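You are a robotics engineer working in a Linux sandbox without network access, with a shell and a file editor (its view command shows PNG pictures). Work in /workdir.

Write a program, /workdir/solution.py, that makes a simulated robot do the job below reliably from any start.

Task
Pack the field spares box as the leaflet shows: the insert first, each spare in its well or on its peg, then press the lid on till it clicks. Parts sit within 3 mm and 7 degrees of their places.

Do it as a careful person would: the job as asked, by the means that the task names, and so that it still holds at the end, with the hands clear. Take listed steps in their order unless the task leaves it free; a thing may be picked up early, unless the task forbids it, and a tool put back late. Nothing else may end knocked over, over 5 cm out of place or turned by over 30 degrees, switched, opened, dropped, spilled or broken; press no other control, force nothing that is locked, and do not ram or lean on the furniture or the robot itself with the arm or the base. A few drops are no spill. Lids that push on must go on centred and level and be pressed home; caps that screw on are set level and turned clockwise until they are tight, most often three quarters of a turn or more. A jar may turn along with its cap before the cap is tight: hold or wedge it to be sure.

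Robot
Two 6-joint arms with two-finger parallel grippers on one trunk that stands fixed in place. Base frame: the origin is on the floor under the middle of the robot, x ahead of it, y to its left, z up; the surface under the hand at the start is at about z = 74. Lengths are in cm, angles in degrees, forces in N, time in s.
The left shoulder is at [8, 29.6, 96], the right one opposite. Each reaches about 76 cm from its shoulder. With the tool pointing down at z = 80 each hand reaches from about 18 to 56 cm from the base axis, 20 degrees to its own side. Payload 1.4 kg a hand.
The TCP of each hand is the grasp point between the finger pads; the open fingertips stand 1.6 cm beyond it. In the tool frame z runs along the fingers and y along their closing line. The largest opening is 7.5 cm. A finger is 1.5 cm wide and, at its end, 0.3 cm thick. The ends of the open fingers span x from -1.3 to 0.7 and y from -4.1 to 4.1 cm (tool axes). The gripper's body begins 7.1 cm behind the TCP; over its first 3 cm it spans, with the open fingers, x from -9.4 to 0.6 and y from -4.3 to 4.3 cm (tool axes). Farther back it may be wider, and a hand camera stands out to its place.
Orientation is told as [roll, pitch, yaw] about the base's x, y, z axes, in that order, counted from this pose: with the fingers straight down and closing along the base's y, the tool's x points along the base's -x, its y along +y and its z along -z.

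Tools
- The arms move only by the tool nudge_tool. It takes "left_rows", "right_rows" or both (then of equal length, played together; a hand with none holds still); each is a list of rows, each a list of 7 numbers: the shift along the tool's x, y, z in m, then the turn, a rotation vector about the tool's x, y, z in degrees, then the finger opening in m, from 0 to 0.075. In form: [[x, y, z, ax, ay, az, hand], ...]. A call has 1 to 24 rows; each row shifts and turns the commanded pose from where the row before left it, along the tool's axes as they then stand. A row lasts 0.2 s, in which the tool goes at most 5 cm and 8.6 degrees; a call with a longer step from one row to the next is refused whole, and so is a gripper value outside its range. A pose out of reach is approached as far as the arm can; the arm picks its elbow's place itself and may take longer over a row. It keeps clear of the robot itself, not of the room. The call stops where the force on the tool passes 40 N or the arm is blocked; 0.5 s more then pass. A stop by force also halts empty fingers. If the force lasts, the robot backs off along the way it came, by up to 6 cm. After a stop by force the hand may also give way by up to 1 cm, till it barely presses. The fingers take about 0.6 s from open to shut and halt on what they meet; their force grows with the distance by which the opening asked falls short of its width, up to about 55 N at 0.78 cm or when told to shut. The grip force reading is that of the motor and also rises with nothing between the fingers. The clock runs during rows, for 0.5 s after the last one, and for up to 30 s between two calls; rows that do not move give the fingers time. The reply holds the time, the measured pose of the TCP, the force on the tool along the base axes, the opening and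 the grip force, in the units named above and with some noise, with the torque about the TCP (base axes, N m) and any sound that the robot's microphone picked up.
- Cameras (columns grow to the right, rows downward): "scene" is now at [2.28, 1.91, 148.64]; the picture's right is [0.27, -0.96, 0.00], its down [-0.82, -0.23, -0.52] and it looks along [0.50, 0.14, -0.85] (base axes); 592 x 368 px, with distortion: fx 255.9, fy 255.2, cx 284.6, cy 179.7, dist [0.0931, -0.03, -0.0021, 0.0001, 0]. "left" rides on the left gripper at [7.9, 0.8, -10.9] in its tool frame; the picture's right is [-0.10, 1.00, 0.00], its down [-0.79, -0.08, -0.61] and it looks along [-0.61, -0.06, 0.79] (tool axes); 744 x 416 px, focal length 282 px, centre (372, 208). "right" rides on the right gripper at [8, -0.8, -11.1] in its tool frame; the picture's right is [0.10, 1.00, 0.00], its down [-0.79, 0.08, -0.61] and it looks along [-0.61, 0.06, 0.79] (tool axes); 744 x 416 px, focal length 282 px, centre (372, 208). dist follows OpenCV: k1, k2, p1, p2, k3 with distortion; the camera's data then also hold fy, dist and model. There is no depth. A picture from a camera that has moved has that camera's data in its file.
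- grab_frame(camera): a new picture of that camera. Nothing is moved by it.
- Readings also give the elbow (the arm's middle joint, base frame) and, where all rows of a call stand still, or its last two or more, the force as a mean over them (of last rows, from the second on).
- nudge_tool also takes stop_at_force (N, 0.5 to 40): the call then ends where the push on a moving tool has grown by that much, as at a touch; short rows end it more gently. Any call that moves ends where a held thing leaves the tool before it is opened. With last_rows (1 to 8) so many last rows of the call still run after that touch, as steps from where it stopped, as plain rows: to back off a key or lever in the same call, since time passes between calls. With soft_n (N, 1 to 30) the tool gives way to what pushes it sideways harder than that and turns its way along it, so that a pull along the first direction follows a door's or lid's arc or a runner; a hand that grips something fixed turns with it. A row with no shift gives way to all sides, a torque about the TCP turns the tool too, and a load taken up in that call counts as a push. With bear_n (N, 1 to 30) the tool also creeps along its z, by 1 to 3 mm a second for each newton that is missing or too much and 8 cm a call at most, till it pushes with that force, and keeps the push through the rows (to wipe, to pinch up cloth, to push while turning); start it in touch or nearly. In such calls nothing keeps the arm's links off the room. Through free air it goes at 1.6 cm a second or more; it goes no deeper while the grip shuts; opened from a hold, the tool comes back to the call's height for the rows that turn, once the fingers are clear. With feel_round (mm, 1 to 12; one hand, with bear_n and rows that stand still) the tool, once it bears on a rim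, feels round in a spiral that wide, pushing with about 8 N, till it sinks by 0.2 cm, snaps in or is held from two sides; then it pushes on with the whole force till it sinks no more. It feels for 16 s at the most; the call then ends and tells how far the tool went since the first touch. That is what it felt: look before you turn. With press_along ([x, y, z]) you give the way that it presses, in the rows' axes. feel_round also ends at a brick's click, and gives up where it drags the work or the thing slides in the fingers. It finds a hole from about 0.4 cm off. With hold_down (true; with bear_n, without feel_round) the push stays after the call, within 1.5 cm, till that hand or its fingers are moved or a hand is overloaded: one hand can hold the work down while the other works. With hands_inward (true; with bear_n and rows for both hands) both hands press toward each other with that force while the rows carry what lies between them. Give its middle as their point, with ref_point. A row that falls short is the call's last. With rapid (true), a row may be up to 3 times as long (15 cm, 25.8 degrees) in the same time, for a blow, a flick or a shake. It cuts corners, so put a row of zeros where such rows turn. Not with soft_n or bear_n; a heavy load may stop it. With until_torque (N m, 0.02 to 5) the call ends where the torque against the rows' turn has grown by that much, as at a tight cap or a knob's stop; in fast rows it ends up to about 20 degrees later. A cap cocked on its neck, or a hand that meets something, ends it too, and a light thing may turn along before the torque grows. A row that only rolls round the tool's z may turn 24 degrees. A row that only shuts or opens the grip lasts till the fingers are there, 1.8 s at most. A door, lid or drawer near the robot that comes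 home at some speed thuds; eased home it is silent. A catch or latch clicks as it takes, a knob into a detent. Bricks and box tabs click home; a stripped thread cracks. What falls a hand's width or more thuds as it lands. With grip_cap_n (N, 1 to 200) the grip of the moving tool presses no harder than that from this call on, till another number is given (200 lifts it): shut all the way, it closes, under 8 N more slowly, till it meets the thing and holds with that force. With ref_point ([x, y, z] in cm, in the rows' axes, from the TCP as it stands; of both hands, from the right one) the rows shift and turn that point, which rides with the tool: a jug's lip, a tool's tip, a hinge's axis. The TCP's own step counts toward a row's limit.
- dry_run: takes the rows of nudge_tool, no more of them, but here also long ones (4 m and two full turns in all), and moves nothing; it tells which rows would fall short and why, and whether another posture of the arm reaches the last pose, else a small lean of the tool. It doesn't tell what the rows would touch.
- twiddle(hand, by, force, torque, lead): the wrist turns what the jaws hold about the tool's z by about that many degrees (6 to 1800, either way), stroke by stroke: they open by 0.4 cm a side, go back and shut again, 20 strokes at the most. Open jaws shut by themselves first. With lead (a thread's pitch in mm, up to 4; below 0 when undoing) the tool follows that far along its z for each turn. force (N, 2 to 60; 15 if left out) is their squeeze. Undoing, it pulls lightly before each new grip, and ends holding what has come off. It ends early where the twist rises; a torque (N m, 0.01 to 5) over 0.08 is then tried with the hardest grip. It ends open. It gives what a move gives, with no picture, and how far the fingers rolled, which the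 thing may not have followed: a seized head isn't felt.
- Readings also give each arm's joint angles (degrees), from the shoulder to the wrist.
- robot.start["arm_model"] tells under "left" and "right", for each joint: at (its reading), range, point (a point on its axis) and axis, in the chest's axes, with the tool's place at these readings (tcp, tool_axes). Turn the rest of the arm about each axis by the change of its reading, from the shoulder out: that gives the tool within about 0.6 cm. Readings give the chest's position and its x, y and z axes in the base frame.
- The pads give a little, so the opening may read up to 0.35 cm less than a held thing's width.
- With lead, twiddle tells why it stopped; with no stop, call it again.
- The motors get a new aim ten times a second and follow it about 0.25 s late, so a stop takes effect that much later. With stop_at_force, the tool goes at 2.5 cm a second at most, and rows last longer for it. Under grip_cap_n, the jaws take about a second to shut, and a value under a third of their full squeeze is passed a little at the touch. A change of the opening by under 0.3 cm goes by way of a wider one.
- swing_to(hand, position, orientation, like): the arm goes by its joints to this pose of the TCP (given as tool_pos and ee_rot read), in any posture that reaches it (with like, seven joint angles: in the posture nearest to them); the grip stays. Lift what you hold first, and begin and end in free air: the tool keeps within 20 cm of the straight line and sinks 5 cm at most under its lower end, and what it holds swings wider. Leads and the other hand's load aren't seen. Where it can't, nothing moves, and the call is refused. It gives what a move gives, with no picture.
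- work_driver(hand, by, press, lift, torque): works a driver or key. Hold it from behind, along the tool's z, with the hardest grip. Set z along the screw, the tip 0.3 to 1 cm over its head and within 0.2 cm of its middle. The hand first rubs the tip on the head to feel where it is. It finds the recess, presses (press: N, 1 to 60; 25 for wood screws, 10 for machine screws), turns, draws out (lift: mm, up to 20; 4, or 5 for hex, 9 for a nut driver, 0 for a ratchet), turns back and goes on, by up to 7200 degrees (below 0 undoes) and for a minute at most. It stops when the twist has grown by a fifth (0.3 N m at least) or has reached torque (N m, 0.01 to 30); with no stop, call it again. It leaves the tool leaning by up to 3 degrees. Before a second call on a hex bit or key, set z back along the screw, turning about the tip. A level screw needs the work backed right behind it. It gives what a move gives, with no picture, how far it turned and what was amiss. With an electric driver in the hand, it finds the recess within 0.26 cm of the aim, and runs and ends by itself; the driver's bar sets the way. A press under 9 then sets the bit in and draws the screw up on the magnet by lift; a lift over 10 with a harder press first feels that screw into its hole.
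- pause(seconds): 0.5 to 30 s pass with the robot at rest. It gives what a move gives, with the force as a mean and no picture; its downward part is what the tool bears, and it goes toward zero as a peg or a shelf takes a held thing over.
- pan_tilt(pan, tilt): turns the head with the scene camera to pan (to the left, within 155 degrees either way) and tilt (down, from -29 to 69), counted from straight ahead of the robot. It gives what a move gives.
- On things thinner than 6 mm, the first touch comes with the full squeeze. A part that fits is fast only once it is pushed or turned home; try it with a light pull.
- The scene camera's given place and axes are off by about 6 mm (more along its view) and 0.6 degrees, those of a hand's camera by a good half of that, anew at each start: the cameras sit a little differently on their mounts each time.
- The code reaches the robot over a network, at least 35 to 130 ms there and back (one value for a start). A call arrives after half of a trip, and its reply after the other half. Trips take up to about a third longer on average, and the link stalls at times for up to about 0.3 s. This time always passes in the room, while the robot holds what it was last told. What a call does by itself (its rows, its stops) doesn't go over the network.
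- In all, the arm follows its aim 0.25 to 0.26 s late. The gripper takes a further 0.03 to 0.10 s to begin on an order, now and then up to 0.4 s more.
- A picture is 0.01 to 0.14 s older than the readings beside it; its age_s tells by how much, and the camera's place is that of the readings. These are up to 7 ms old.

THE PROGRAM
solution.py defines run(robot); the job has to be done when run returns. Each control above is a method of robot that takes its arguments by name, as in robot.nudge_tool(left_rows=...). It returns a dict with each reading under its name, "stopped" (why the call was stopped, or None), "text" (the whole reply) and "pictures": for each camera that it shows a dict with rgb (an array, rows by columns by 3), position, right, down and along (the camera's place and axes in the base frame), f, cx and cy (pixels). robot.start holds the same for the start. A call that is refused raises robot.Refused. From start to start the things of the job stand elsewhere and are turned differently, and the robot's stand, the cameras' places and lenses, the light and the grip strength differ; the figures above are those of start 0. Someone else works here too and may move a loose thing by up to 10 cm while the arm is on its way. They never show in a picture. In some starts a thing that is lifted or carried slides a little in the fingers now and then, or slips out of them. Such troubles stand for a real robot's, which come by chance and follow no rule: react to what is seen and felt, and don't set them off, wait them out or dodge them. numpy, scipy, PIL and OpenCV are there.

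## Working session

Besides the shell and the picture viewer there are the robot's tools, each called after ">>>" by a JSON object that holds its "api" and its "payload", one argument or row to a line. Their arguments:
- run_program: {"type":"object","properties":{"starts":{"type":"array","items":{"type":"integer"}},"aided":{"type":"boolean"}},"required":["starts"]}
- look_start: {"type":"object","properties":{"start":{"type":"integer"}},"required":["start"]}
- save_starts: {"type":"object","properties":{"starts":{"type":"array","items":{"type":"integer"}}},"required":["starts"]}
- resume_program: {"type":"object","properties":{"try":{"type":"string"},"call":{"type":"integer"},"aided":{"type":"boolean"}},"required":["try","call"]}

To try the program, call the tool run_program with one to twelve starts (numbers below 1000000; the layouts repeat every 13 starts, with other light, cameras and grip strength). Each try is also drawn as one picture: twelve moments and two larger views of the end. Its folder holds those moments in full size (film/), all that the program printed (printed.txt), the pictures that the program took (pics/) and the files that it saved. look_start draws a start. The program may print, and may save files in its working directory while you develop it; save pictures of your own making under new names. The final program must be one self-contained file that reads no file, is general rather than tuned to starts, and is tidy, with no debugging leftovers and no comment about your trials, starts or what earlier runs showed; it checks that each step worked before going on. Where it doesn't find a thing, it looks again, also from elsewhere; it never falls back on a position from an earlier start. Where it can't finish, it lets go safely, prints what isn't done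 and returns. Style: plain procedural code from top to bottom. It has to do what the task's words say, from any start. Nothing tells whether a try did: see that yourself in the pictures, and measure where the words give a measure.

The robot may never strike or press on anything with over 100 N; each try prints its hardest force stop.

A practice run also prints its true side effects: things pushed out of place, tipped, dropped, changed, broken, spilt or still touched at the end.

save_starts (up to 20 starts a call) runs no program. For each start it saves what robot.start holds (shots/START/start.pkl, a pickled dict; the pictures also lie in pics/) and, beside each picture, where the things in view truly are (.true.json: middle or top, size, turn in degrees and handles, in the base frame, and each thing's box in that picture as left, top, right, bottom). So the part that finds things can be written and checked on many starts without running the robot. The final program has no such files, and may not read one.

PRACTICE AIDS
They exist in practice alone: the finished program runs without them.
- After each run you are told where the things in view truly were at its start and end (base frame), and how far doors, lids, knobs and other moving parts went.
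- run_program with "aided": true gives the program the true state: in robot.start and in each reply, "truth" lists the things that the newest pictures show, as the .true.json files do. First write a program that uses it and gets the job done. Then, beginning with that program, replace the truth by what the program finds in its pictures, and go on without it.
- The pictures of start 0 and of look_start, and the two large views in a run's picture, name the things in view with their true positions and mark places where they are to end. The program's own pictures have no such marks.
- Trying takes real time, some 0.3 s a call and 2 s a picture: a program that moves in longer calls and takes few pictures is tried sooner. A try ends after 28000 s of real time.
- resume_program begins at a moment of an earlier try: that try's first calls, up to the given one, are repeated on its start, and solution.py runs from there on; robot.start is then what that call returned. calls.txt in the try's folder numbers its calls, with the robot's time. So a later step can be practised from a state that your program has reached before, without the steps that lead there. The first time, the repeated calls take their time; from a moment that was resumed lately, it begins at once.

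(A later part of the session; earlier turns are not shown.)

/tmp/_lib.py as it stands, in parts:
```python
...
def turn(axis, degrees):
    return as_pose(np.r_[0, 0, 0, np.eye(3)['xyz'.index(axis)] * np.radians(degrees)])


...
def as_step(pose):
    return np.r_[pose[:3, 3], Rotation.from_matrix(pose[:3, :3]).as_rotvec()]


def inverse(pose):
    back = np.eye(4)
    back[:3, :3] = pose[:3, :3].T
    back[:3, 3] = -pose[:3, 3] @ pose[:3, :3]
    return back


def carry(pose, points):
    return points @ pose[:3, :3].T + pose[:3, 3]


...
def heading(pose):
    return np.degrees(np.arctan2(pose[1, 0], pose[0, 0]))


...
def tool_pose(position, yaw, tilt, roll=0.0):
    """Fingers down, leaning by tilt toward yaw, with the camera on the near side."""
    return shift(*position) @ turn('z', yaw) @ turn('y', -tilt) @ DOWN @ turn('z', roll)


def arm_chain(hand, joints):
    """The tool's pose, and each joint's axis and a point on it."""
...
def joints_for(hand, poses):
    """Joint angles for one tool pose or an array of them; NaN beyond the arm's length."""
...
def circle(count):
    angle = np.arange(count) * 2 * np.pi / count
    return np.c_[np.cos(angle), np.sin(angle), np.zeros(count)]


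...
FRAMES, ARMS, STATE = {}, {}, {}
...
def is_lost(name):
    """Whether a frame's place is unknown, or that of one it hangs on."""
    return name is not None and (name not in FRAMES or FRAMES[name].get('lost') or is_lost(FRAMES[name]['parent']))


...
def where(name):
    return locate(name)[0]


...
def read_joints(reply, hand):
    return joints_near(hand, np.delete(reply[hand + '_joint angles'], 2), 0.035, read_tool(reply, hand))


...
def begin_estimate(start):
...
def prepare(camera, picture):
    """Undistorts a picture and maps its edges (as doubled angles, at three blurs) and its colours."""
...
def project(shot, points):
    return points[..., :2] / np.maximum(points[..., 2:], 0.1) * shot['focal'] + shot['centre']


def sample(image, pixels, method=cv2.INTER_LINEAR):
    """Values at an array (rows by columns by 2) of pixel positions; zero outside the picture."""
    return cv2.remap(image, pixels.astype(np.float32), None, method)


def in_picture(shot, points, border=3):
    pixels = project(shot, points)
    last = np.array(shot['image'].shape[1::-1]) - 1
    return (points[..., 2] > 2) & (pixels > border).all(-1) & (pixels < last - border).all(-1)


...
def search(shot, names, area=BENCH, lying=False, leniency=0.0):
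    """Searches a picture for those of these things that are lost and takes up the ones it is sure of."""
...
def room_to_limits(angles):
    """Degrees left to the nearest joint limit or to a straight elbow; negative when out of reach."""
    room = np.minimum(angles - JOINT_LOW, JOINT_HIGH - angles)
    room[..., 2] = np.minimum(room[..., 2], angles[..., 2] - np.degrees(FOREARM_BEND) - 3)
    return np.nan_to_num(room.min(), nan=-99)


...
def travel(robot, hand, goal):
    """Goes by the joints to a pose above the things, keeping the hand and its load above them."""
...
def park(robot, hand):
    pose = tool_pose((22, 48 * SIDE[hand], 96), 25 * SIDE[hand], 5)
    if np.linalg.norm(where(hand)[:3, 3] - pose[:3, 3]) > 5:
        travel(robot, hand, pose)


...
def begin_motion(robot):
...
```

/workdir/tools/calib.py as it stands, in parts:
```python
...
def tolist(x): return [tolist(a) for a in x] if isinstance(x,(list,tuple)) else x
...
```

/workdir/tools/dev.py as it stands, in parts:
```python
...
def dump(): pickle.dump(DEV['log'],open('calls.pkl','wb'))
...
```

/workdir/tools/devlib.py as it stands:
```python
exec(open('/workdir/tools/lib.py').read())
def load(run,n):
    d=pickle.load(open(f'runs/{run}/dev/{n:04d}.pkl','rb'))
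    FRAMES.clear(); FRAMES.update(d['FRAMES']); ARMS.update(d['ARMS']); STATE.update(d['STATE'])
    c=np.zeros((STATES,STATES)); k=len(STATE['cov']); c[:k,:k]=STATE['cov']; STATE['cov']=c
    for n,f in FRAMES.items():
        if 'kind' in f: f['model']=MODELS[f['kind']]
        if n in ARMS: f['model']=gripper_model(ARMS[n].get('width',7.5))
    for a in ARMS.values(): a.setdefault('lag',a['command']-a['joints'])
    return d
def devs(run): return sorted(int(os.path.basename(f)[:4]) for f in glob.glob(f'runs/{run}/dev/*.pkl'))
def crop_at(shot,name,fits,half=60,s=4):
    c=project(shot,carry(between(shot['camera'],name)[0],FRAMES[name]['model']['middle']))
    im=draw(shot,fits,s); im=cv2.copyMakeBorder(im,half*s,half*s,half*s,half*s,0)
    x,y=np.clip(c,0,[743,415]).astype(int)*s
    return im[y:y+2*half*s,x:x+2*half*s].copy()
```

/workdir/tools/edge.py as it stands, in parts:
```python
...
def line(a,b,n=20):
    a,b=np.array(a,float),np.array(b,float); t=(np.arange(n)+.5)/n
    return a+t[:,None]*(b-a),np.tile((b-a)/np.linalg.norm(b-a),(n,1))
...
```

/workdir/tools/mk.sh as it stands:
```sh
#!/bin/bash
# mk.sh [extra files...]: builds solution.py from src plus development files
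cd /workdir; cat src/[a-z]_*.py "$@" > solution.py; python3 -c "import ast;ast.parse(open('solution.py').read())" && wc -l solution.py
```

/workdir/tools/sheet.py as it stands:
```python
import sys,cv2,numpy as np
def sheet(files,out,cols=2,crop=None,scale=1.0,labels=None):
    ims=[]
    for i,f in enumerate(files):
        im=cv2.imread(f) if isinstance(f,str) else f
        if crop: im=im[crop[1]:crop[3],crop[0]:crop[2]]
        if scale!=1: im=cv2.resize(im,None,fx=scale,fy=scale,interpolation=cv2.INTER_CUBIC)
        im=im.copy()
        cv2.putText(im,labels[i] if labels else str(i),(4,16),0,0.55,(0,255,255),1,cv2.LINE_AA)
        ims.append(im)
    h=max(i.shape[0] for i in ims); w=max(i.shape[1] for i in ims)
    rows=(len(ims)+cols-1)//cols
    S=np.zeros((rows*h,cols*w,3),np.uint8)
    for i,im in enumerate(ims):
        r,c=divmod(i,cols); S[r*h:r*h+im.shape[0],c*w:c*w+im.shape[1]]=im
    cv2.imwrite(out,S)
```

View /workdir/view/a.png

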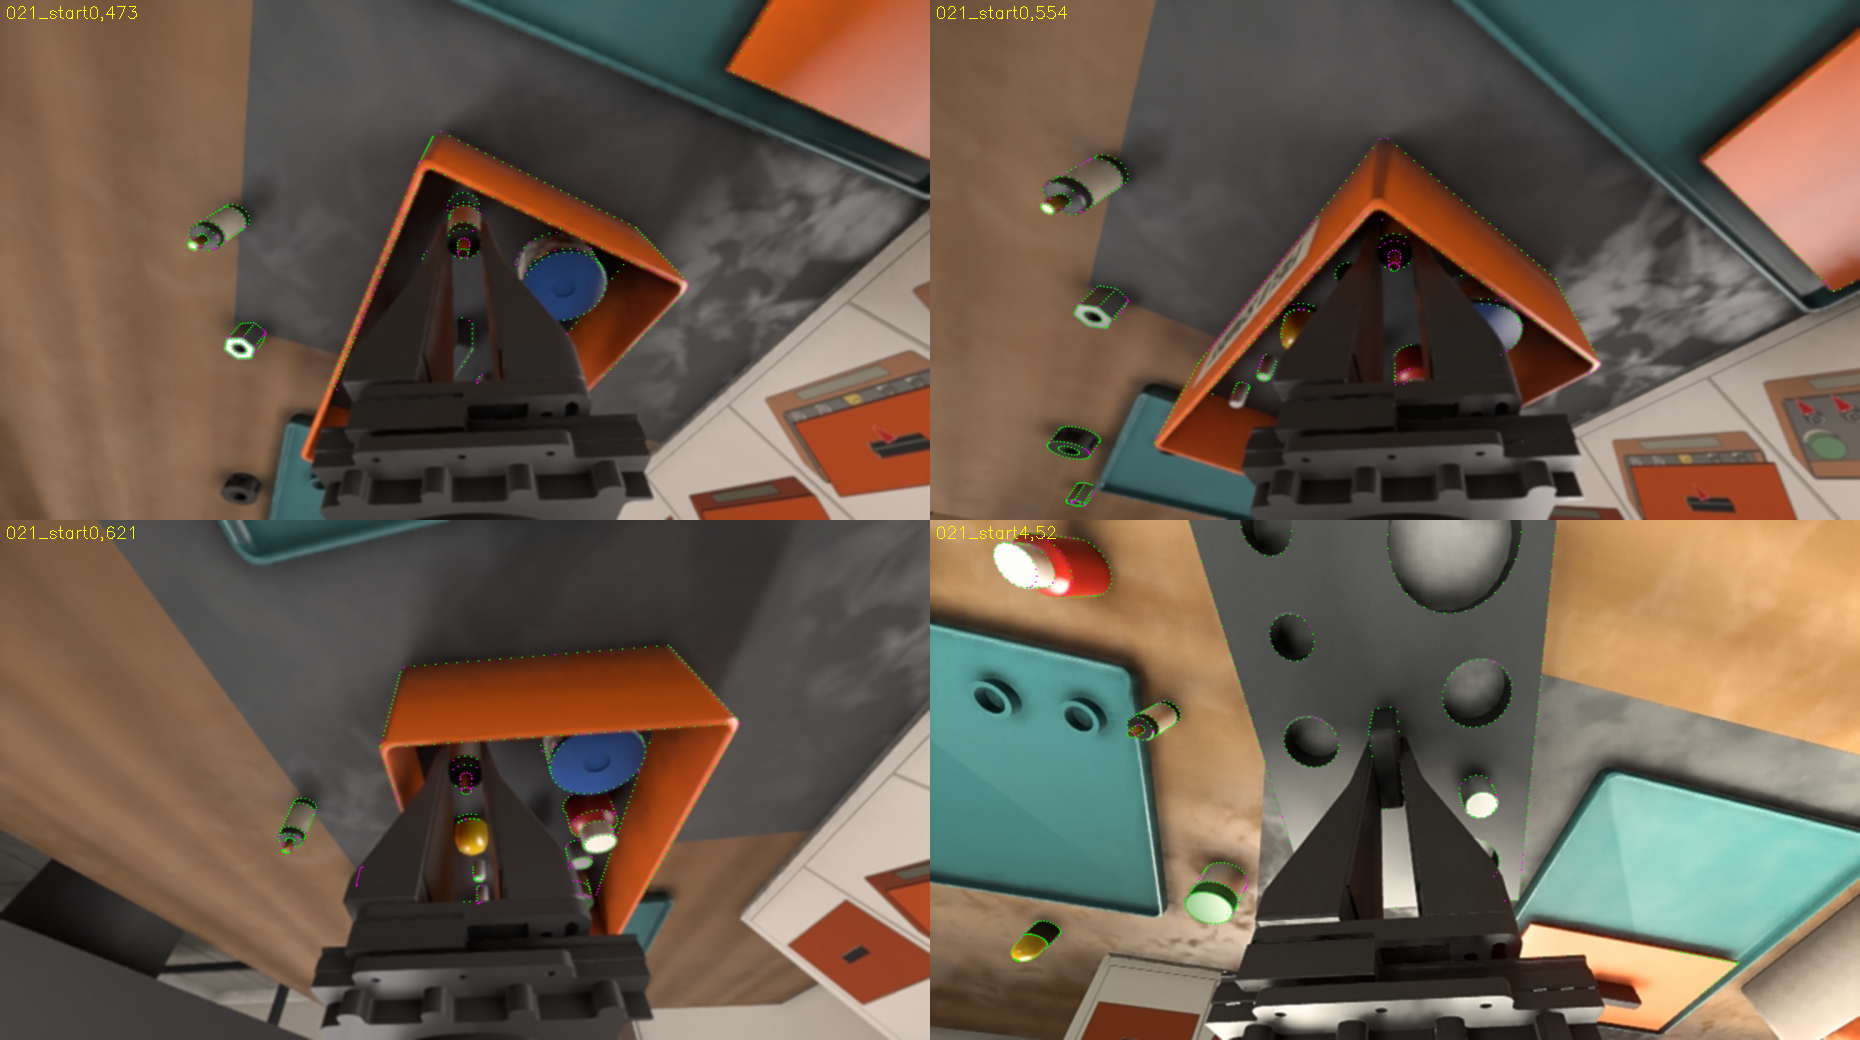

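```bash
cd /workdir; export OMP_NUM_THREADS=1; cat > /tmp/t4.py <<'EOF'
exec(open('/workdir/tools/devlib.py').read())
L=pickle.load(open('runs/021_start4/calls.pkl','rb'))
for n,k,kw,r,cmd in L:
    if n in(926,927,981,1040,1097,1162,1180,1185,1190):
        if 'left_tool_pos' not in r: continue
        q=read_joints(r,'left'); T,ax,pt=arm_chain('left',q)
        print(n,'q',q,'tool',T[:3,3],'elbow',pt[2],'j4',pt[3],'j5',pt[4],'cam',carry(T,np.array([8,.8,-11])))
for n,k,kw,r,cmd in L:
    if 483<=n<=496:
        if 'right_tool_pos' not in r: print(n,k); continue
        q=read_joints(r,'right'); T,ax,pt=arm_chain('right',q); print(n,k,len(kw.get('right_rows',[])),'q',q,'cmd',cmd['right'],T[:3,3],r['right_grip_width'])
EOF
python3 /tmp/t4.py; grep -n 'dry_run' -r tools/*.py ex*.py 2>/dev/null | head; grep -A12 '===== filter 1 right' runs/021_start4/printed.txt | cut -c1-200; python3 -c "
import pickle;s=pickle.load(open('/workdir/shots/0/start.pkl','rb'));print(s.keys());print(s['text'][:1500])"
```

```text
927 q [ 61.87   3.92 145.77 -26.29 103.6   15.41] tool [26.79 -3.01 87.55] elbow [  7.79  26.64 122.34] j4 [ 16.06  11.17 104.21] j5 [ 18.98   5.72 100.14] cam [17.21  6.63 86.64]
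981 q [ 61.7    4.   143.6  -21.42 102.91  16.91] tool [26.58 -3.03 87.36] elbow [  7.82  26.62 122.34] j4 [ 16.45  10.6  104.87] j5 [ 19.28   5.34 100.5 ] cam [16.9   6.56 87.12]
1040 q [ 61.4    4.11 142.2  -18.52 101.9   16.81] tool [26.49 -3.03 87.28] elbow [  7.86  26.58 122.33] j4 [ 16.76  10.27 105.27] j5 [ 19.56   5.13 100.74] cam [16.91  6.65 87.44]
1097 q [ 59.29   6.15 145.61 -30.11 102.35  15.09] tool [28.43 -2.99 87.35] elbow [  8.47  25.85 122.25] j4 [ 17.09  11.34 103.5 ] j5 [20.3   5.92 99.62] cam [18.63  6.39 86.09]
1162 q [ 61.01   6.99 138.39 -12.99 100.99  17.2 ] tool [26.53 -3.15 86.18] elbow [  8.53  25.44 122.2 ] j4 [ 17.67   8.94 105.45] j5 [ 20.31   4.16 100.46] cam [16.99  6.5  87.44]
1180 q [ 42.97  45.29  96.39  39.59  40.41 -87.21] tool [28.56 -4.42 77.55] elbow [ 21.19  15.85 114.57] j4 [35.75  2.29 99.07] j5 [35.63  2.4  91.67] cam [38.13  5.22 78.56]
1185 q [ 43.01  45.89  95.81  39.51  40.2  -87.18] tool [28.65 -4.62 77.39] elbow [ 21.32  15.71 114.38] j4 [35.87  2.14 98.87] j5 [35.76  2.24 91.47] cam [38.23  5.02 78.34]
1190 q [ 42.96  46.22  95.38  39.58  39.92 -87.29] tool [28.74 -4.76 77.36] elbow [ 21.41  15.65 114.26] j4 [35.99  2.07 98.79] j5 [35.88  2.18 91.39] cam [38.32  4.89 78.25]
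483 nudge_tool 2 q [ 16.11  64.32  72.78 -17.22  83.7   -7.5 ] cmd [ 15.88  64.88  73.13 -17.32  84.23  -7.88] [ 68.57 -10.62  77.84] 1.39
484 nudge_tool 5 q [ 16.22  59.29  72.61 -12.28  83.63  -7.5 ] cmd [ 16.21  56.98  71.26 -10.51  83.54  -7.43] [ 68.67 -10.44  81.94] 1.39
485 nudge_tool 5 q [16.21 55.29 70.42 -6.1  83.62 -7.49] cmd [16.18 52.81 69.49 -4.56 83.56 -7.47] [ 68.83 -10.41  85.96] 1.39
486 nudge_tool 3 q [16.24 54.84 69.57 -3.82 83.59 -7.52] cmd [16.2  52.16 68.2  -2.57 83.43 -7.45] [ 68.64 -10.42  86.35] 1.39
487 nudge_tool 2 q [16.27 54.7  69.51 -2.99 83.52 -7.48] cmd [16.23 52.09 67.52 -0.79 83.16 -7.5 ] [ 68.44 -10.41  86.28] 1.39
488 nudge_tool 2 q [16.21 54.51 69.3  -1.79 83.48 -7.5 ] cmd [16.27 51.87 67.42  0.17 83.09 -7.45] [ 68.25 -10.53  86.26] 1.39
489 swing_to 0 q [16.21 54.45 69.27 -1.62 83.51 -7.48] cmd [16.27 51.87 67.42  0.17 83.09 -7.45] [ 68.23 -10.54  86.3 ] 1.39
490 nudge_tool 0 q [16.2  54.41 69.24 -1.57 83.48 -7.51] cmd [16.27 51.87 67.42  0.17 83.09 -7.45] [ 68.24 -10.54  86.35] 1.39
491 nudge_tool 0 q [16.2  54.39 69.22 -1.6  83.47 -7.5 ] cmd [16.27 51.87 67.42  0.17 83.09 -7.45] [ 68.26 -10.54  86.4 ] 1.39
492 swing_to 0 q [16.12 54.58 69.21 -1.7  83.48 -7.5 ] cmd [16.16 54.34 68.9  -1.65 83.64 -7.44] [ 68.29 -10.63  86.22] 1.39
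493 nudge_tool 24 q [-39.39   2.3  106.49  58.91  89.47 -21.81] cmd [-46.18  -5.09 111.66  67.38  90.94 -24.39] [ 27.72 -49.75  95.81] 1.39
494 nudge_tool 4 q [-45.42  -3.8  110.79  65.89  90.09 -23.38] cmd [-46.18  -5.09 111.66  67.38  90.94 -24.39] [ 21.87 -48.63  96.58] 1.39
495 swing_to 0 q [-45.74  -3.8  110.78  66.2   90.1  -23.7 ] cmd [-46.18  -5.09 111.66  67.38  90.94 -24.39] [ 21.66 -48.65  96.59] 1.39
496 pan_tilt 0 q [-45.79  -3.79 110.79  66.19  90.08 -23.72] cmd [-46.18  -5.09 111.66  67.38  90.94 -24.39] [ 21.65 -48.66  96.58] 1.39
[469 614s] ===== filter 1 right 58 0 cost 7.9 open 3.7 [ 69.25 -10.5   74.01] -> None [28. -0. 74.]
[474 651s] look right rig:70/2 fil:89/1
[476 654s] look right rig:70/1 fil:89/5
[482 660s] look right rig:70/1 fil:76/1
[482 660s] grasp [ 0.75 -0.17 -0.44  0.1   0.01 -0.14] true [69.6, -10.5] z74.0 yaw174.0 tilt0 | est [ 69.25 -10.5   74.01] yaw-0.1 tilt0.0
[483 662s] gripped 1.39 1.5 20.2
Setback with the filter 1: the hand could not rise
[497 682s] look scene box:89/2 lid:84/6 ins:79/2 ree:89/1 pot:79/0 oil:57/0 fil:57/0 pri?!:35/0 spr:86/2 nut:59/0 nut:59/0
[501 700s] look right box:89/4 fil:79/11 fil:79/3 spr:89/1 nut:99/9 nut:89/1
[525 725s] look right rig:70/0 box:89/1 fil:99/1 fil:79/0 spr:99/1 nut:99/0
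[525 725s] rests [ 7.79  5.38 -0.08 -0.    0.    0.61] true [39.1, -4.2] z74.0 yaw-176.0 tilt0 | est [38.67 -4.34 73.99] yaw10.6 tilt0.0
[525 725s] ===== filter 1 left 8 0 cost 3.7 open 3.7 [38.67 -4.34 73.99] -> insert [34.38 22.94 74.68]
[532 745s] look left lef:80/0 fil:88/1 spr:109/0 nut:99/1
dict_keys(['stopped', 'text', 'clock', 'left_tool_pos', 'left_ee_rot', 'left_wrist_force', 'left_moment', 'left_grip_width', 'left_gripper_force', 'left_joint angles', 'left_elbow', 'right_tool_pos', 'right_ee_rot', 'right_wrist_force', 'right_moment', 'right_grip_width', 'right_gripper_force', 'right_joint angles', 'right_elbow', 'chest position', 'chest axes', 'head pan, tilt', 'pictures', 'arm_model'])
clock: 0.0
left_tool_pos: [32.01, 23.56, 96.61]
left_ee_rot: [-0.1, -0.9, -0.4]
left_wrist_force: [0.3, -0.3, 1.3]
left_moment: [0.0, 0.01, -0.04]
left_grip_width: 7.49
left_gripper_force: 0.0
left_joint angles: [12.1, 7.7, 0.0, 99.4, 72.0, 90.1, 11.6]
left_elbow: [11.39, 28.78, 122.19]
right_tool_pos: [29.38, -40.9, 96.38]
right_ee_rot: [0.2, 1.3, -0.6]
right_wrist_force: [0.6, -1.0, 1.0]
right_moment: [0.04, -0.02, -0.01]
right_grip_width: 7.49
right_gripper_force: 0.0
right_joint angles: [-21.4, 7.0, 0.0, 101.1, 73.1, 90.3, -20.8]
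right_elbow: [10.89, -31.89, 122.19]
chest position: [0.0, -0.01, 96.0]
chest axes: [[1.0, 0.0004, 0.0], [-0.0004, 1.0, 0.0], [0.0, 0.0, 1.0]]
head pan, tilt: [15.5, 58.5]
```

```bash
cd /workdir; cat > ex22.py <<'EOF'
def main(robot):
    begin_estimate(robot.start); begin_motion(robot)
    park(robot,'right'); travel(robot,'left',tool_pose((42,0,90),-40,0))
    rng=np.random.default_rng(1); out=[]; last=arm_chain('left',ARMS['left']['command'])[0]; q0=ARMS['left']['command']
    while len(out)<260:
        P=tool_pose((rng.uniform(18,36),rng.uniform(-22,30),rng.uniform(76,90)),rng.uniform(-180,180),rng.choice([0,0,16,30,45,55,-40]))
        q=joints_for('left',P)
        if room_to_limits(q)<2.5: continue
        T,ax,pt=arm_chain('left',q); cam=carry(T,np.array([8,.8,-11]))
        if min(np.hypot(*cam[:2]),np.hypot(*pt[3,:2]),np.hypot(*pt[4,:2]))>24: continue
        rows=[]; a=last
        for s in np.linspace(0,1,7)[1:]:
            b=arm_chain('left',q0+s*(q-q0))[0]; st=as_step(inverse(a)@b); a=b
            rows.append([*(st[:3]/100).tolist(),*np.degrees(st[3:]).tolist(),.04])
        try: r=robot.r.dry_run(left_rows=rows)
        except robot.Refused as e: print(e); continue
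        out.append((q,r['text']))
        if len(out)<6: print(q,r['text'][:500])
    pickle.dump(out,open('probe.pkl','wb'))
EOF
tools/mk.sh tools/dev.py ex22.py
```

```text
1951 solution.py
```

>>> {"api": "run_program", "payload": {
  "starts": [0],
  "aided": true
}}

```text
start 0: the program crashed; ended at 5 s after 4 calls; force stops 0; side effects: none; picture: runs/022_start0/film.png
truly, at the start (base frame, cm): field spares box middle [53.0, 17.5, 76.9], turned 85.0 degrees; moulded insert middle [50.7, 45.7, 76.4], turned -88.0 degrees; starter cord reel middle [67.6, 21.1, 75.5], turned 146.0 degrees; fuel filter middle [38.3, 19.8, 75.8], turned -47.0 degrees; fuel filter middle [51.6, -12.8, 76.2], turned -25.0 degrees; mixing oil shot middle [57.6, -5.8, 76.4], turned -89.0 degrees; gear grease pot middle [69.7, -3.6, 75.6], turned -95.0 degrees; fuel primer middle [42.4, -17.7, 75.5], turned 64.0 degrees; rim sprocket middle [40.5, -9.6, 74.6], turned 123.0 degrees; long cover nut middle [39.8, 10.8, 74.8], turned 114.0 degrees; long cover nut middle [42.6, -22.0, 74.8], turned -168.0 degrees; spares box lid middle [64.5, 46.0, 75.7], turned -88.0 degrees; lid tray middle [57.6, 45.9, 74.6], turned -88.0 degrees; picking tray middle [54.5, -7.5, 74.6], turned -90.0 degrees
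truly, at the end (base frame, cm): field spares box middle [53.0, 17.5, 76.9], turned 85.0 degrees; moulded insert middle [50.7, 45.7, 76.4], turned -88.0 degrees; starter cord reel middle [67.6, 21.1, 75.5], turned 146.0 degrees; fuel filter middle [38.3, 19.8, 75.8], turned -47.0 degrees; fuel filter middle [51.6, -12.8, 76.2], turned -25.0 degrees; mixing oil shot middle [57.6, -5.8, 76.4], turned -89.0 degrees; gear grease pot middle [69.7, -3.6, 75.6], turned -95.0 degrees; fuel primer middle [42.4, -17.7, 75.5], turned 64.0 degrees; rim sprocket middle [40.5, -9.6, 74.6], turned 123.0 degrees; long cover nut middle [39.8, 10.8, 74.8], turned 114.0 degrees; long cover nut middle [42.6, -22.0, 74.8], turned -168.0 degrees; spares box lid middle [64.5, 46.0, 75.7], turned -88.0 degrees; lid tray middle [57.6, 45.9, 74.6], turned -88.0 degrees; picking tray middle [54.5, -7.5, 74.6], turned -90.0 degrees
Traceback (most recent call last):
  File "solution.py", line 1931, in run
    try: DEV['truth']=robot.start.get('truth'); main(Spy(robot))
                                                ~~~~^^^^^^^^^^^^
  File "solution.py", line 1935, in main
    park(robot,'right'); travel(robot,'left',tool_pose((42,0,90),-40,0))
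                         ~~~~~~^^^^^^^^^^^^^^^^^^^^^^^^^^^^^^^^^^^^^^^^^
  File "solution.py", line 1170, in travel
    raise Setback('a pose was out of reach')
<run_path>.Setback: a pose was out of reach
```

```bash
cd /workdir; sed -i 's/tool_pose((42,0,90),-40,0)/tool_pose((38,8,88),-35,10)/' ex22.py; tools/mk.sh tools/dev.py ex22.py; cat tools/plan_test.py
```

```text
1951 solution.py
exec(open('/workdir/tools/lib.py').read())
def setup(s):
    d=pickle.load(open(f'shots/{s}/start.pkl','rb')); begin_estimate(d)
    for h in SIDE: ARMS[h]['errors'][:]=0
    TH=layout_truth(s); place_truth(TH)
    for n,(k,T,t) in truth_things(TH).items():
        if t['tilt']>45: FRAMES[n]['pose']=shift(*t['centre'][:2],74)@turn('z',t['yaw'])@rests(k,9,True)[0]
for s in map(int,sys.argv[1:]):
    setup(s); t0=time.time(); txt=str(len(things()))
    for n in ['insert',*SPARES,'lid']:
        if is_lost(n): txt+=' '+n+':absent'; continue
        txt+=' '+n[:3]+':'
        for k in range(4):
            p,final=plan_next(n,[])
            if p['cost']==np.inf: txt+='NONE'; par,seat,_=seat_of(n); FRAMES[n]['pose']=where(par)@seat; break
            txt+=f"{p['hand'][0]}{p['tilt']}/{p['cost']:.0f}"+('' if final else f"({p['target'][0,3]:.0f},{p['target'][1,3]:.0f})>"); FRAMES[n]['pose']=p['target']
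            if final: rehang(n,seat_of(n)[0]); break
    print(s,f'{time.time()-t0:.0f}s',txt,flush=True)
```

>>> {"api": "run_program", "payload": {
  "starts": [0],
  "aided": true
}}

```text
start 0: the program ran to its end; ended at 29 s after 266 calls; force stops 0; side effects: none; picture: runs/023_start0/film.png
truly, at the start (base frame, cm): field spares box middle [53.0, 17.5, 76.9], turned 85.0 degrees; moulded insert middle [50.7, 45.7, 76.4], turned -88.0 degrees; starter cord reel middle [67.6, 21.1, 75.5], turned 146.0 degrees; fuel filter middle [38.3, 19.8, 75.8], turned -47.0 degrees; fuel filter middle [51.6, -12.8, 76.2], turned -25.0 degrees; mixing oil shot middle [57.6, -5.8, 76.4], turned -89.0 degrees; gear grease pot middle [69.7, -3.6, 75.6], turned -95.0 degrees; fuel primer middle [42.4, -17.7, 75.5], turned 64.0 degrees; rim sprocket middle [40.5, -9.6, 74.6], turned 123.0 degrees; long cover nut middle [39.8, 10.8, 74.8], turned 114.0 degrees; long cover nut middle [42.6, -22.0, 74.8], turned -168.0 degrees; spares box lid middle [64.5, 46.0, 75.7], turned -88.0 degrees; lid tray middle [57.6, 45.9, 74.6], turned -88.0 degrees; picking tray middle [54.5, -7.5, 74.6], turned -90.0 degrees
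truly, at the end (base frame, cm): field spares box middle [53.0, 17.5, 76.9], turned 85.0 degrees; moulded insert middle [50.7, 45.7, 76.4], turned -88.0 degrees; starter cord reel middle [67.6, 21.1, 75.5], turned 146.0 degrees; fuel filter middle [38.3, 19.8, 75.8], turned -47.0 degrees; fuel filter middle [51.6, -12.8, 76.2], turned -25.0 degrees; mixing oil shot middle [57.6, -5.8, 76.4], turned -89.0 degrees; gear grease pot middle [69.7, -3.6, 75.6], turned -95.0 degrees; fuel primer middle [42.4, -17.7, 75.5], turned 64.0 degrees; rim sprocket middle [40.5, -9.6, 74.6], turned 123.0 degrees; long cover nut middle [39.8, 10.8, 74.8], turned 114.0 degrees; long cover nut middle [42.6, -22.0, 74.8], turned -168.0 degrees; spares box lid middle [64.5, 46.0, 75.7], turned -88.0 degrees; picking tray middle [54.5, -7.5, 74.6], turned -90.0 degrees; lid tray middle [57.6, 45.9, 74.6], turned -88.0 degrees
[ 25.19  -3.38 147.05  24.49 100.84  41.91] every row is in reach
[ 69.27  22.67 157.84 -50.2  117.56  21.44] left hand would fall short: row 5, 6 (row 5: the arm would meet the robot's body; short by 2.8 cm and 7.0 degrees; no clear posture reaches the last pose from here)
[ 66.43  19.59 110.83  20.18  83.73 -10.98] every row is in reach
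[ 69.16  45.93  58.3   71.51 105.44  74.36] every row is in reach
[  53.48   15.71  124.69   47.59   60.99 -106.14] left hand would fall short: row 6 (row 6: the arm would meet the robot's body; short by 2.0 cm and 11.0 degrees; no clear posture reaches the last pose from here; it does with the tool turned by [24.0, 10.0, -15.0] degrees about the base axes)
```

```bash
cd /workdir; export OMP_NUM_THREADS=1; cat > /tmp/t5.py <<'EOF'
exec(open('/workdir/tools/lib.py').read())
D=pickle.load(open('runs/023_start0/probe.pkl','rb')); R=[]
for q,t in D:
    T,ax,pt=arm_chain('left',q); cam=carry(T,np.array([8,.8,-11]))
    bad="body" in t and '6 (' in t
    other=not bad and 'every row' not in t
    R.append(np.r_[bad,other,np.hypot(*pt[3,:2]),np.hypot(*pt[4,:2]),np.hypot(*cam[:2]),pt[3],cam,q])
R=np.array(R); print(len(R),R[:,0].sum(),R[:,1].sum())
B=R[R[:,0]>0]; m=B[:,2:5].min(1)
for r in B[np.argsort(-m)][:14]: print(r[2:])
print('ok, nearest'); G=R[(R[:,0]+R[:,1])==0]
for r in G[np.argsort(G[:,2:5].min(1))][:10]: print(r[2:])
print([t[:140] for q,t in D if 'every row' not in t and 'body' not in t][:5])
EOF
python3 /tmp/t5.py; grep -n 'def layout_truth' -A12 tools/lib.py; grep -n 'def place_truth' -A8 tools/lib.py
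```

```text
260 100.0 0.0
[  24.34   23.98   31.95   23.49    6.38  106.36   30.5     9.49   87.96   53.48   15.71  124.69   47.59   60.99 -106.14]
[  24.67   23.93   31.48   23.24   -8.27  105.29   30.75   -6.78   86.89   65.75   40.56   88.47   59.36   61.09 -106.97]
[ 23.87  24.23  27.2   17.95  15.74 103.84  21.27  16.96  85.4   50.04  -1.04 152.16 -10.85  66.84 -25.32]
[ 23.73  23.73  29.15  19.3  -13.81 104.64  28.61  -5.58  91.61  73.11  49.4   74.14  56.46  90.   -61.75]
[ 23.68  23.68  29.14  20.77  11.37 101.59  17.44  23.35  88.56  51.59  14.09 142.2   23.71  90.   -19.19]
[ 23.68  23.68  31.95  19.3   13.71 104.97  18.41  26.11  91.94  50.77   1.69 145.73  32.57  90.   -31.46]
[ 25.06  25.24  23.65  17.06  18.35 100.41  17.98  15.37  81.59  46.49   3.5  160.69 -26.97 128.61  34.  ]
[ 31.73  31.6   23.58  30.71  -8.   100.66  18.98 -13.98  96.92  56.97  52.26  78.63  50.55  50.02  87.76]
[ 23.53  23.53  28.85  16.27 -17.   108.29  26.87 -10.52  95.26  77.68  53.18  58.64  68.18  90.   -67.2 ]
[ 23.32  23.93  29.38  19.8  -12.32 107.75  28.52  -7.04  91.56  71.93  44.03  76.4   53.51  75.17 -67.47]
[ 25.58  25.7   23.25  18.88  17.25 106.63  17.51  15.31  86.01  44.69  -8.23 149.89  26.21 144.08  75.15]
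[ 23.22  23.22  35.42  23.15   1.91 101.71  34.93   5.86  88.68  58.6   28.72 118.79  32.49  90.   -99.2 ]
[ 23.21  23.49  30.5   23.21   0.1  102.52  30.26   3.79  84.06  60.08  30.16 113.9   31.61  60.29 -81.3 ]
[ 23.16  24.72  27.95  23.04  -2.38 100.65  27.85   2.4   82.66  62.25  36.29 108.72  14.16  67.92 -44.65]
ok, nearest
[  8.1    7.03  18.92   6.29  -5.11 106.3   18.92   0.43 102.82  89.52  26.34 109.4   59.45 127.46 -65.94]
[ 15.49  16.99   9.05  14.03  -6.57 109.7    7.48  -5.1   91.59  77.62  27.45  98.99  35.49 114.37  51.68]
[ 13.49  12.54  10.46   9.3    9.77 109.25   4.86   9.26  89.3   80.72  -6.83 141.52  32.07 133.41  71.1 ]
[ 13.57  13.28  11.49   7.22 -11.49 109.2    4.67 -10.5   88.42  88.31  36.27  86.19  60.21 144.96  93.27]
[ 21.12  21.1   11.52  20.82   3.53 109.85  11.47  -1.03  93.62  60.76  13.28 118.47  48.67 105.99  91.53]
[ 17.25  17.03  12.23  14.82  -8.82 110.57   6.94 -10.07  92.1   77.2   31.65  90.36  60.44 119.91  94.9 ]
[ 12.29  12.24  25.34  12.27   0.73 106.63  25.06   3.73 102.9   77.92  16.36 123.04  43.21 129.93 -85.93]
[ 21.16  21.22  12.32  18.45  10.36 114.34   8.54   8.88  98.16  57.63  -5.85 127.91  51.34 104.61  65.35]
[ 12.37  12.78  25.03   9.5    7.93 106.24  22.21  11.55 102.53  80.98   2.1  141.45  42.35 129.63 -80.78]
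[ 23.04  23.    12.96  20.72  10.08 112.14  12.36   3.9   95.92  53.54  -0.61 128.36  53.85 105.92  95.83]
[]
93:def layout_truth(s):
94-    import json
95-    out={}
96-    T=pickle.load(open('tools/layouts.pkl','rb'))[s%13]
97-    extra=[t for f in glob.glob(f'shots/{s%13}/pics/*.true.json') for t in json.load(open(f))['things']]
98-    for f in glob.glob(f'runs/010_start{s%13 if s%13!=1 else 14}/log.pkl'):
99-        if not {'picking tray','lid tray'}<={t['name'] for t in T+extra}: extra+=[t for _,d in pickle.load(open(f,'rb')) for t in d['truth']]
100-    trays={t['name']:t for t in extra+T if t['name'] in('picking tray','lid tray')}
101-    return [t for t in T if t['name'] in KIND]+list(trays.values())
102-def place_truth(truth,sig=None):
103-    for n,(k,T,t) in truth_things(truth).items(): set_frame(n,None,T,doubt(.04,.02,.1,.4) if sig is None else sig,model=MODELS[k],kind=k,lost=False)
104-    for t in truth:
105-        if t['name'] in('picking tray','lid tray'): set_frame(t['name'],None,shift(*t['centre'][:2],74)@turn('z',t['yaw']),doubt(.1,.02,.1,.5),model=MODELS[t['name']],kind=t['name'],lost=False)
102:def place_truth(truth,sig=None):
103-    for n,(k,T,t) in truth_things(truth).items(): set_frame(n,None,T,doubt(.04,.02,.1,.4) if sig is None else sig,model=MODELS[k],kind=k,lost=False)
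104-    for t in truth:
105-        if t['name'] in('picking tray','lid tray'): set_frame(t['name'],None,shift(*t['centre'][:2],74)@turn('z',t['yaw']),doubt(.1,.02,.1,.5),model=MODELS[t['name']],kind=t['name'],lost=False)
```

```bash
cd /workdir; export OMP_NUM_THREADS=1; cat > /tmp/t5.py <<'EOF'
exec(open('/workdir/tools/lib.py').read())
import re
from scipy.optimize import differential_evolution
D=pickle.load(open('runs/023_start0/probe.pkl','rb')); R=[]
q0=joints_for('left',tool_pose((38,8,88),-35,10)); X=[];Y=[];Q=[]
for q,t in D:
    m=re.search(r'short: row (\d)',t); first=int(m[1]) if m else 7
    for k in range(1,min(first,6)+1):
        qq=q0+k/6*(q-q0); T,ax,pt=arm_chain('left',qq)
        X.append([pt[2],(pt[2]+pt[3])/2,pt[3],pt[4],*carry(T,np.array([[8,.8,-11],[-4.4,0,-10],[0,0,0]]))]); Y.append(k==first); Q.append(qq)
X=np.array(X);Y=np.array(Y);Q=np.array(Q); print(len(Y),Y.sum())
r=np.hypot(X[...,0],X[...,1])
print('bad, farthest');
for i in np.nonzero(Y)[0][np.argsort(-r[Y][:,2:5].min(1))][:12]: print(r[i,2:5],X[i,2],X[i,3],X[i,4],Q[i])
im=np.full((700,1400,3),255,np.uint8)
for x,y in zip(X,Y):
    for o,k in((0,3),(700,4)): cv2.circle(im,(int(o+350-x[k,1]*10),int(600-x[k,0]*14)),3,(0,0,255) if y else (0,160,0),-1 if y else 1)
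for o in(0,700):
    for xx in(0,10,20,30): cv2.line(im,(o,600-xx*14),(o+690,600-xx*14),(180,180,180))
    for yy in(-20,-10,0,10,20,30): cv2.line(im,(o+350-yy*10,0),(o+350-yy*10,700),(180,180,180))
cv2.imwrite('view/a.png',im)
EOF
python3 /tmp/t5.py
```

```text
1509 100
bad, farthest
[24.34 23.98 31.95] [ 23.49   6.38 106.36] [22.88  7.21 99.03] [30.5   9.49 87.96] [  53.48   15.71  124.69   47.59   60.99 -106.14]
[24.67 23.93 31.48] [ 23.24  -8.27 105.29] [22.8  -7.29 97.97] [30.75 -6.78 86.89] [  65.75   40.56   88.47   59.36   61.09 -106.97]
[23.91 24.07 24.36] [ 21.33 -10.8  105.89] [ 21.41 -11.    98.49] [24.34  0.93 92.56] [ 69.41  43.4   81.99  52.94  89.99 -30.28]
[23.87 24.23 27.2 ] [ 17.95  15.74 103.84] [20.99 12.11 98.15] [21.27 16.96 85.4 ] [ 50.04  -1.04 152.16 -10.85  66.84 -25.32]
[23.73 23.73 29.15] [ 19.3  -13.81 104.64] [ 19.3  -13.81  97.24] [28.61 -5.58 91.61] [ 73.11  49.4   74.14  56.46  90.   -61.75]
[23.68 23.68 29.14] [ 20.77  11.37 101.59] [20.77 11.37 94.19] [17.44 23.35 88.56] [ 51.59  14.09 142.2   23.71  90.   -19.19]
[23.68 23.68 31.95] [ 19.3   13.71 104.97] [19.3  13.71 97.57] [18.41 26.11 91.94] [ 50.77   1.69 145.73  32.57  90.   -31.46]
[23.66 23.81 32.47] [ 21.78  -9.23 102.44] [21.86 -9.43 95.05] [32.35 -2.82 89.35] [ 68.08  44.13  89.35  44.85  89.99 -75.23]
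[25.06 25.24 23.65] [ 17.06  18.35 100.41] [20.52 14.71 94.98] [17.98 15.37 81.59] [ 46.49   3.5  160.69 -26.97 128.61  34.  ]
[31.73 31.6  23.58] [ 30.71  -8.   100.66] [30.61 -7.84 93.26] [ 18.98 -13.98  96.92] [56.97 52.26 78.63 50.55 50.02 87.76]
[23.53 23.53 28.85] [ 16.27 -17.   108.29] [ 16.27 -17.   100.89] [ 26.87 -10.52  95.26] [ 77.68  53.18  58.64  68.18  90.   -67.2 ]
[23.32 23.93 29.38] [ 19.8  -12.32 107.75] [ 20.05 -13.06 100.39] [28.52 -7.04 91.56] [ 71.93  44.03  76.4   53.51  75.17 -67.47]
```

View /workdir/view/a.png

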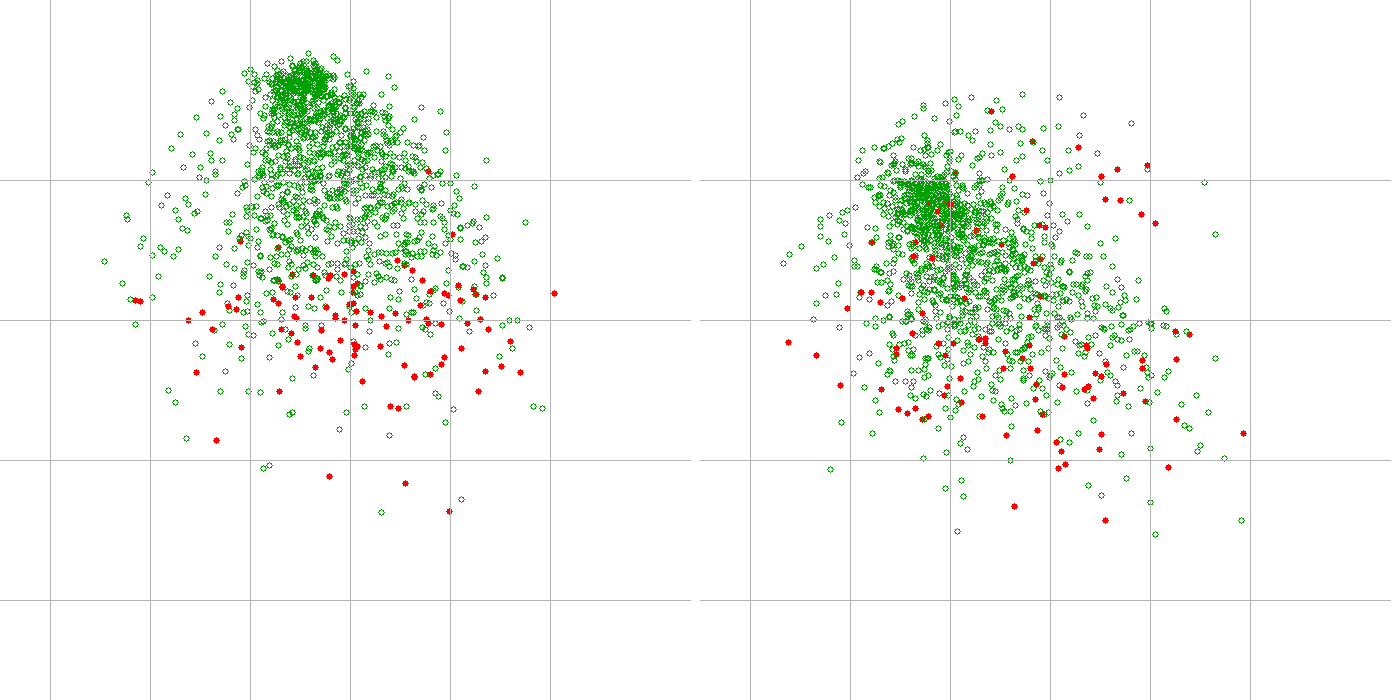

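```bash
cd /workdir; export OMP_NUM_THREADS=1; cat >> /tmp/t5.py <<'EOF'
T=np.array([arm_chain('left',q)[0] for q in Q])
def dist(p):
    x0,z0=p[:2]; d=[]
    for c,rad in ((p[2:5],p[5]),(p[6:9],p[9]),(np.array([8,.8,-11]),p[10])):
        w=T[:,:3,:3]@c+T[:,:3,3]; e=np.c_[w[:,0]-x0,w[:,2]-z0]
        d.append(np.where((e>0).any(1),np.linalg.norm(e.clip(0),axis=1),e.max(1))-rad)
    return np.min(d,0)
loss=lambda p:(np.logaddexp(0,2*dist(p)*np.where(Y,1,-1)).clip(max=6)*np.where(Y,3,1)).sum()
o=differential_evolution(loss,[(8,20),(90,105),(-16,0),(-3,3),(-25,-5),(0,8),(-12,4),(-3,3),(-20,2),(0,8),(0,5)],seed=0,maxiter=250,popsize=12)
d=dist(o.x); print(o.x,o.fun,'bad with d>0.5',np.sort(d[Y])[::-1][:12],'good with d<-0.5',(d[~Y]<-.5).sum())
EOF
python3 /tmp/t5.py | tail -3
```

```text
[23.53 23.53 28.85] [ 16.27 -17.   108.29] [ 16.27 -17.   100.89] [ 26.87 -10.52  95.26] [ 77.68  53.18  58.64  68.18  90.   -67.2 ]
[23.32 23.93 29.38] [ 19.8  -12.32 107.75] [ 20.05 -13.06 100.39] [28.52 -7.04 91.56] [ 71.93  44.03  76.4   53.51  75.17 -67.47]
[ 14.27  90.    -3.13  -2.36  -9.92   6.54   0.1    2.55 -16.63   7.51   0.  ] 233.41610087057157 bad with d>0.5 [6.03 4.49 2.62 1.3  1.08 0.73 0.67 0.59 0.44 0.25 0.1  0.08] good with d<-0.5 29
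```

```bash
cd /workdir; ls start0 start0/pics shots/0 shots/0/pics; python3 - <<'EOF'
import json
t=json.load(open('shots/0/pics/000_scene.true.json'))
print({k:v for k,v in t.items() if k!='things'})
for x in t['things'][:4]+[y for y in t['things'] if 'nut' in y['name']][:1]: print(x)
EOF
ls view notes* *.md 2>/dev/null | head -40
```

```text
shots/0:
pics
start.pkl

shots/0/pics:
000_left.json
000_left.png
000_left.true.json
000_right.json
000_right.png
000_right.true.json
000_scene.json
000_scene.png
000_scene.true.json

start0:
pics

start0/pics:
000_left.json
000_left.png
000_right.json
000_right.png
000_scene.json
000_scene.png
{'time_s': 0.0}
{'name': 'field spares box', 'centre': [53.0, 17.5, 76.9], 'size': [21.0, 12.6, 5.8], 'yaw': 85.0, 'tilt': 0, 'foot_top_z': [74.0, 79.8], 'box': [248, 131, 315, 184]}
{'name': 'moulded insert', 'centre': [50.7, 45.7, 76.4], 'size': [20.1, 11.7, 4.0], 'yaw': -88.0, 'tilt': 0, 'foot_top_z': [74.4, 78.4], 'box': [166, 127, 229, 166]}
{'name': 'starter cord reel', 'centre': [67.6, 21.1, 75.5], 'size': [4.2, 4.2, 3.1], 'yaw': 146.0, 'tilt': 0, 'foot_top_z': [74.0, 77.1], 'box': [275, 119, 287, 133]}
{'name': 'fuel filter', 'centre': [38.3, 19.8, 75.8], 'size': [1.5, 1.5, 3.7], 'yaw': -47.0, 'tilt': 0, 'foot_top_z': [74.0, 77.7], 'box': [257, 188, 262, 197]}
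{'name': 'long cover nut', 'centre': [39.8, 10.8, 74.8], 'size': [1.9, 1.6, 1.6], 'yaw': 114.0, 'tilt': 0, 'foot_top_z': [74.0, 75.6], 'box': [285, 192, 291, 200]}
view:
a.png
b.png
ba_005_start1.pkl
ba_005_start5.pkl
f0.png
f1.png
f10.png
f11.png
f12.png
f2.png
f3.png
f4.png
f5.png
f6.png
f7.png
f8.png
f9.png
s010_a.png
s010_b.png
s010_c.png
```

View /workdir/start0/pics/000_scene.png

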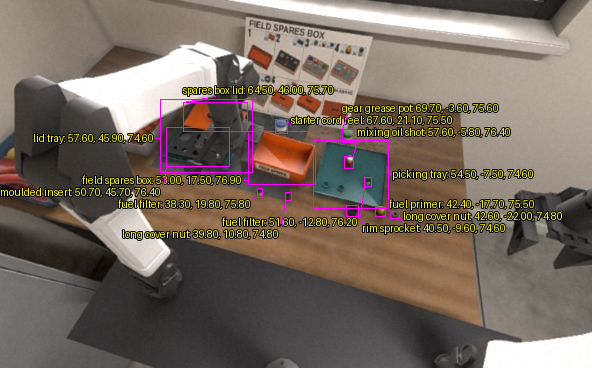

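```bash
cd /workdir; export OMP_NUM_THREADS=1; cat > /tmp/t6.py <<'EOF'
exec(open('/workdir/tools/devlib.py').read())
def rectify(d,origin,u,v,w,h,s):
    p=d['picture']; shot=prepare(d['camera'],p); cam=inverse(where(shot['camera']))
    g=np.dstack(np.meshgrid(np.arange(w*s)/s,np.arange(h*s)/s))
    P=origin+g[...,:1]*u+g[...,1:]*v
    return sample(np.asarray(p['rgb']),project(shot,carry(cam,P)),cv2.INTER_CUBIC)[...,::-1]
best={}; leaf=[]
for run in('021_start0','021_start4','020_start2'):
    for n in devs(run)[1::2]:
        d=load(run,n)
        if d['camera']=='scene' or is_lost('box'): continue
        T=[t for t in d['truth'] if t['name']=='field spares box']
        B=where('box')
        if not T: continue
        if np.cos(np.radians(heading(B)-T[0]['yaw']))<0: B=B@turn('z',180)
        C=where(d['camera']+' camera'); c=carry(inverse(B),C[:3,3]); shot=dict(focal=np.array([282,282.]),centre=np.array([372,208.]),image=np.zeros((416,744)))
        for side in(1,-1):
            m=carry(B,np.array([0,6.3*side,3])); 
            if in_picture(shot,carry(inverse(C),m),40):
                sc=(c[1]*side-6.3)/np.linalg.norm(C[:3,3]-m)**2
                if sc>best.get((run,side),(0,))[0]: best[run,side]=(sc,n,B)
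        L=np.array([76,12,86.])
        if in_picture(shot,carry(inverse(C),L),90): leaf.append((np.linalg.norm(C[:3,3]-L),run,n))
ims=[]
for (run,side),(sc,n,B) in sorted(best.items(),key=lambda e:e[0]):
    d=load(run,n); im=rectify(d,carry(B,np.array([11*side,6.3*side,6.5])),-side*B[:3,0],np.array([0,0,-1]),22,7,20).copy()
    cv2.putText(im,f'{run} side {side} {sc:.3f}',(3,12),0,.45,(0,255,255)); ims.append(im)
cv2.imwrite('view/a.png',np.vstack(ims)); print(sorted(leaf)[:10])
EOF
python3 /tmp/t6.py
```

```text
[(np.float64(20.28461052081402), '021_start4', 363), (np.float64(28.99600455408366), '021_start0', 251), (np.float64(29.638180810506203), '021_start0', 103), (np.float64(29.889781602430755), '021_start0', 87), (np.float64(30.968865542199822), '020_start2', 290), (np.float64(31.294467215045056), '021_start0', 174), (np.float64(31.475072808792405), '021_start0', 156), (np.float64(31.58768859895274), '020_start2', 185), (np.float64(31.77270611678938), '020_start2', 115), (np.float64(31.774648935359057), '020_start2', 121)]
```

View /workdir/view/a.png

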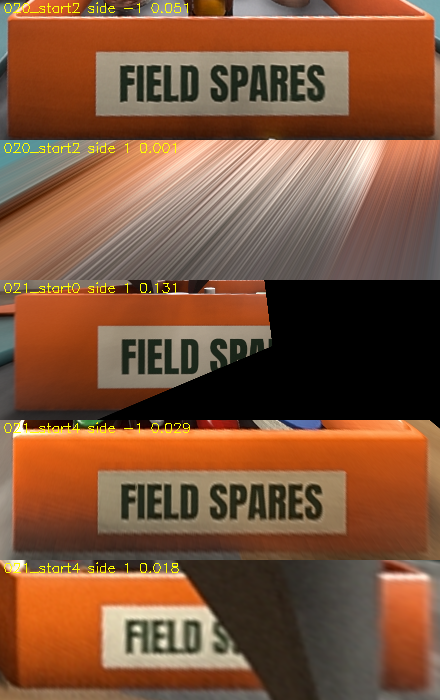

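```bash
cd /workdir; python3 - <<'EOF'
import pickle,cv2,numpy as np,sys
sys.path.insert(0,'.')
ims=[]
for run,n in(('021_start4',363),('021_start0',87)):
    d=pickle.load(open(f'runs/{run}/dev/{n:04d}.pkl','rb')); ims.append(cv2.resize(np.asarray(d['picture']['rgb'])[::-1,::-1,::-1],None,fx=2,fy=2,interpolation=cv2.INTER_CUBIC))
cv2.imwrite('view/a.png',np.vstack(ims))
EOF
```

```text
(no output)
```

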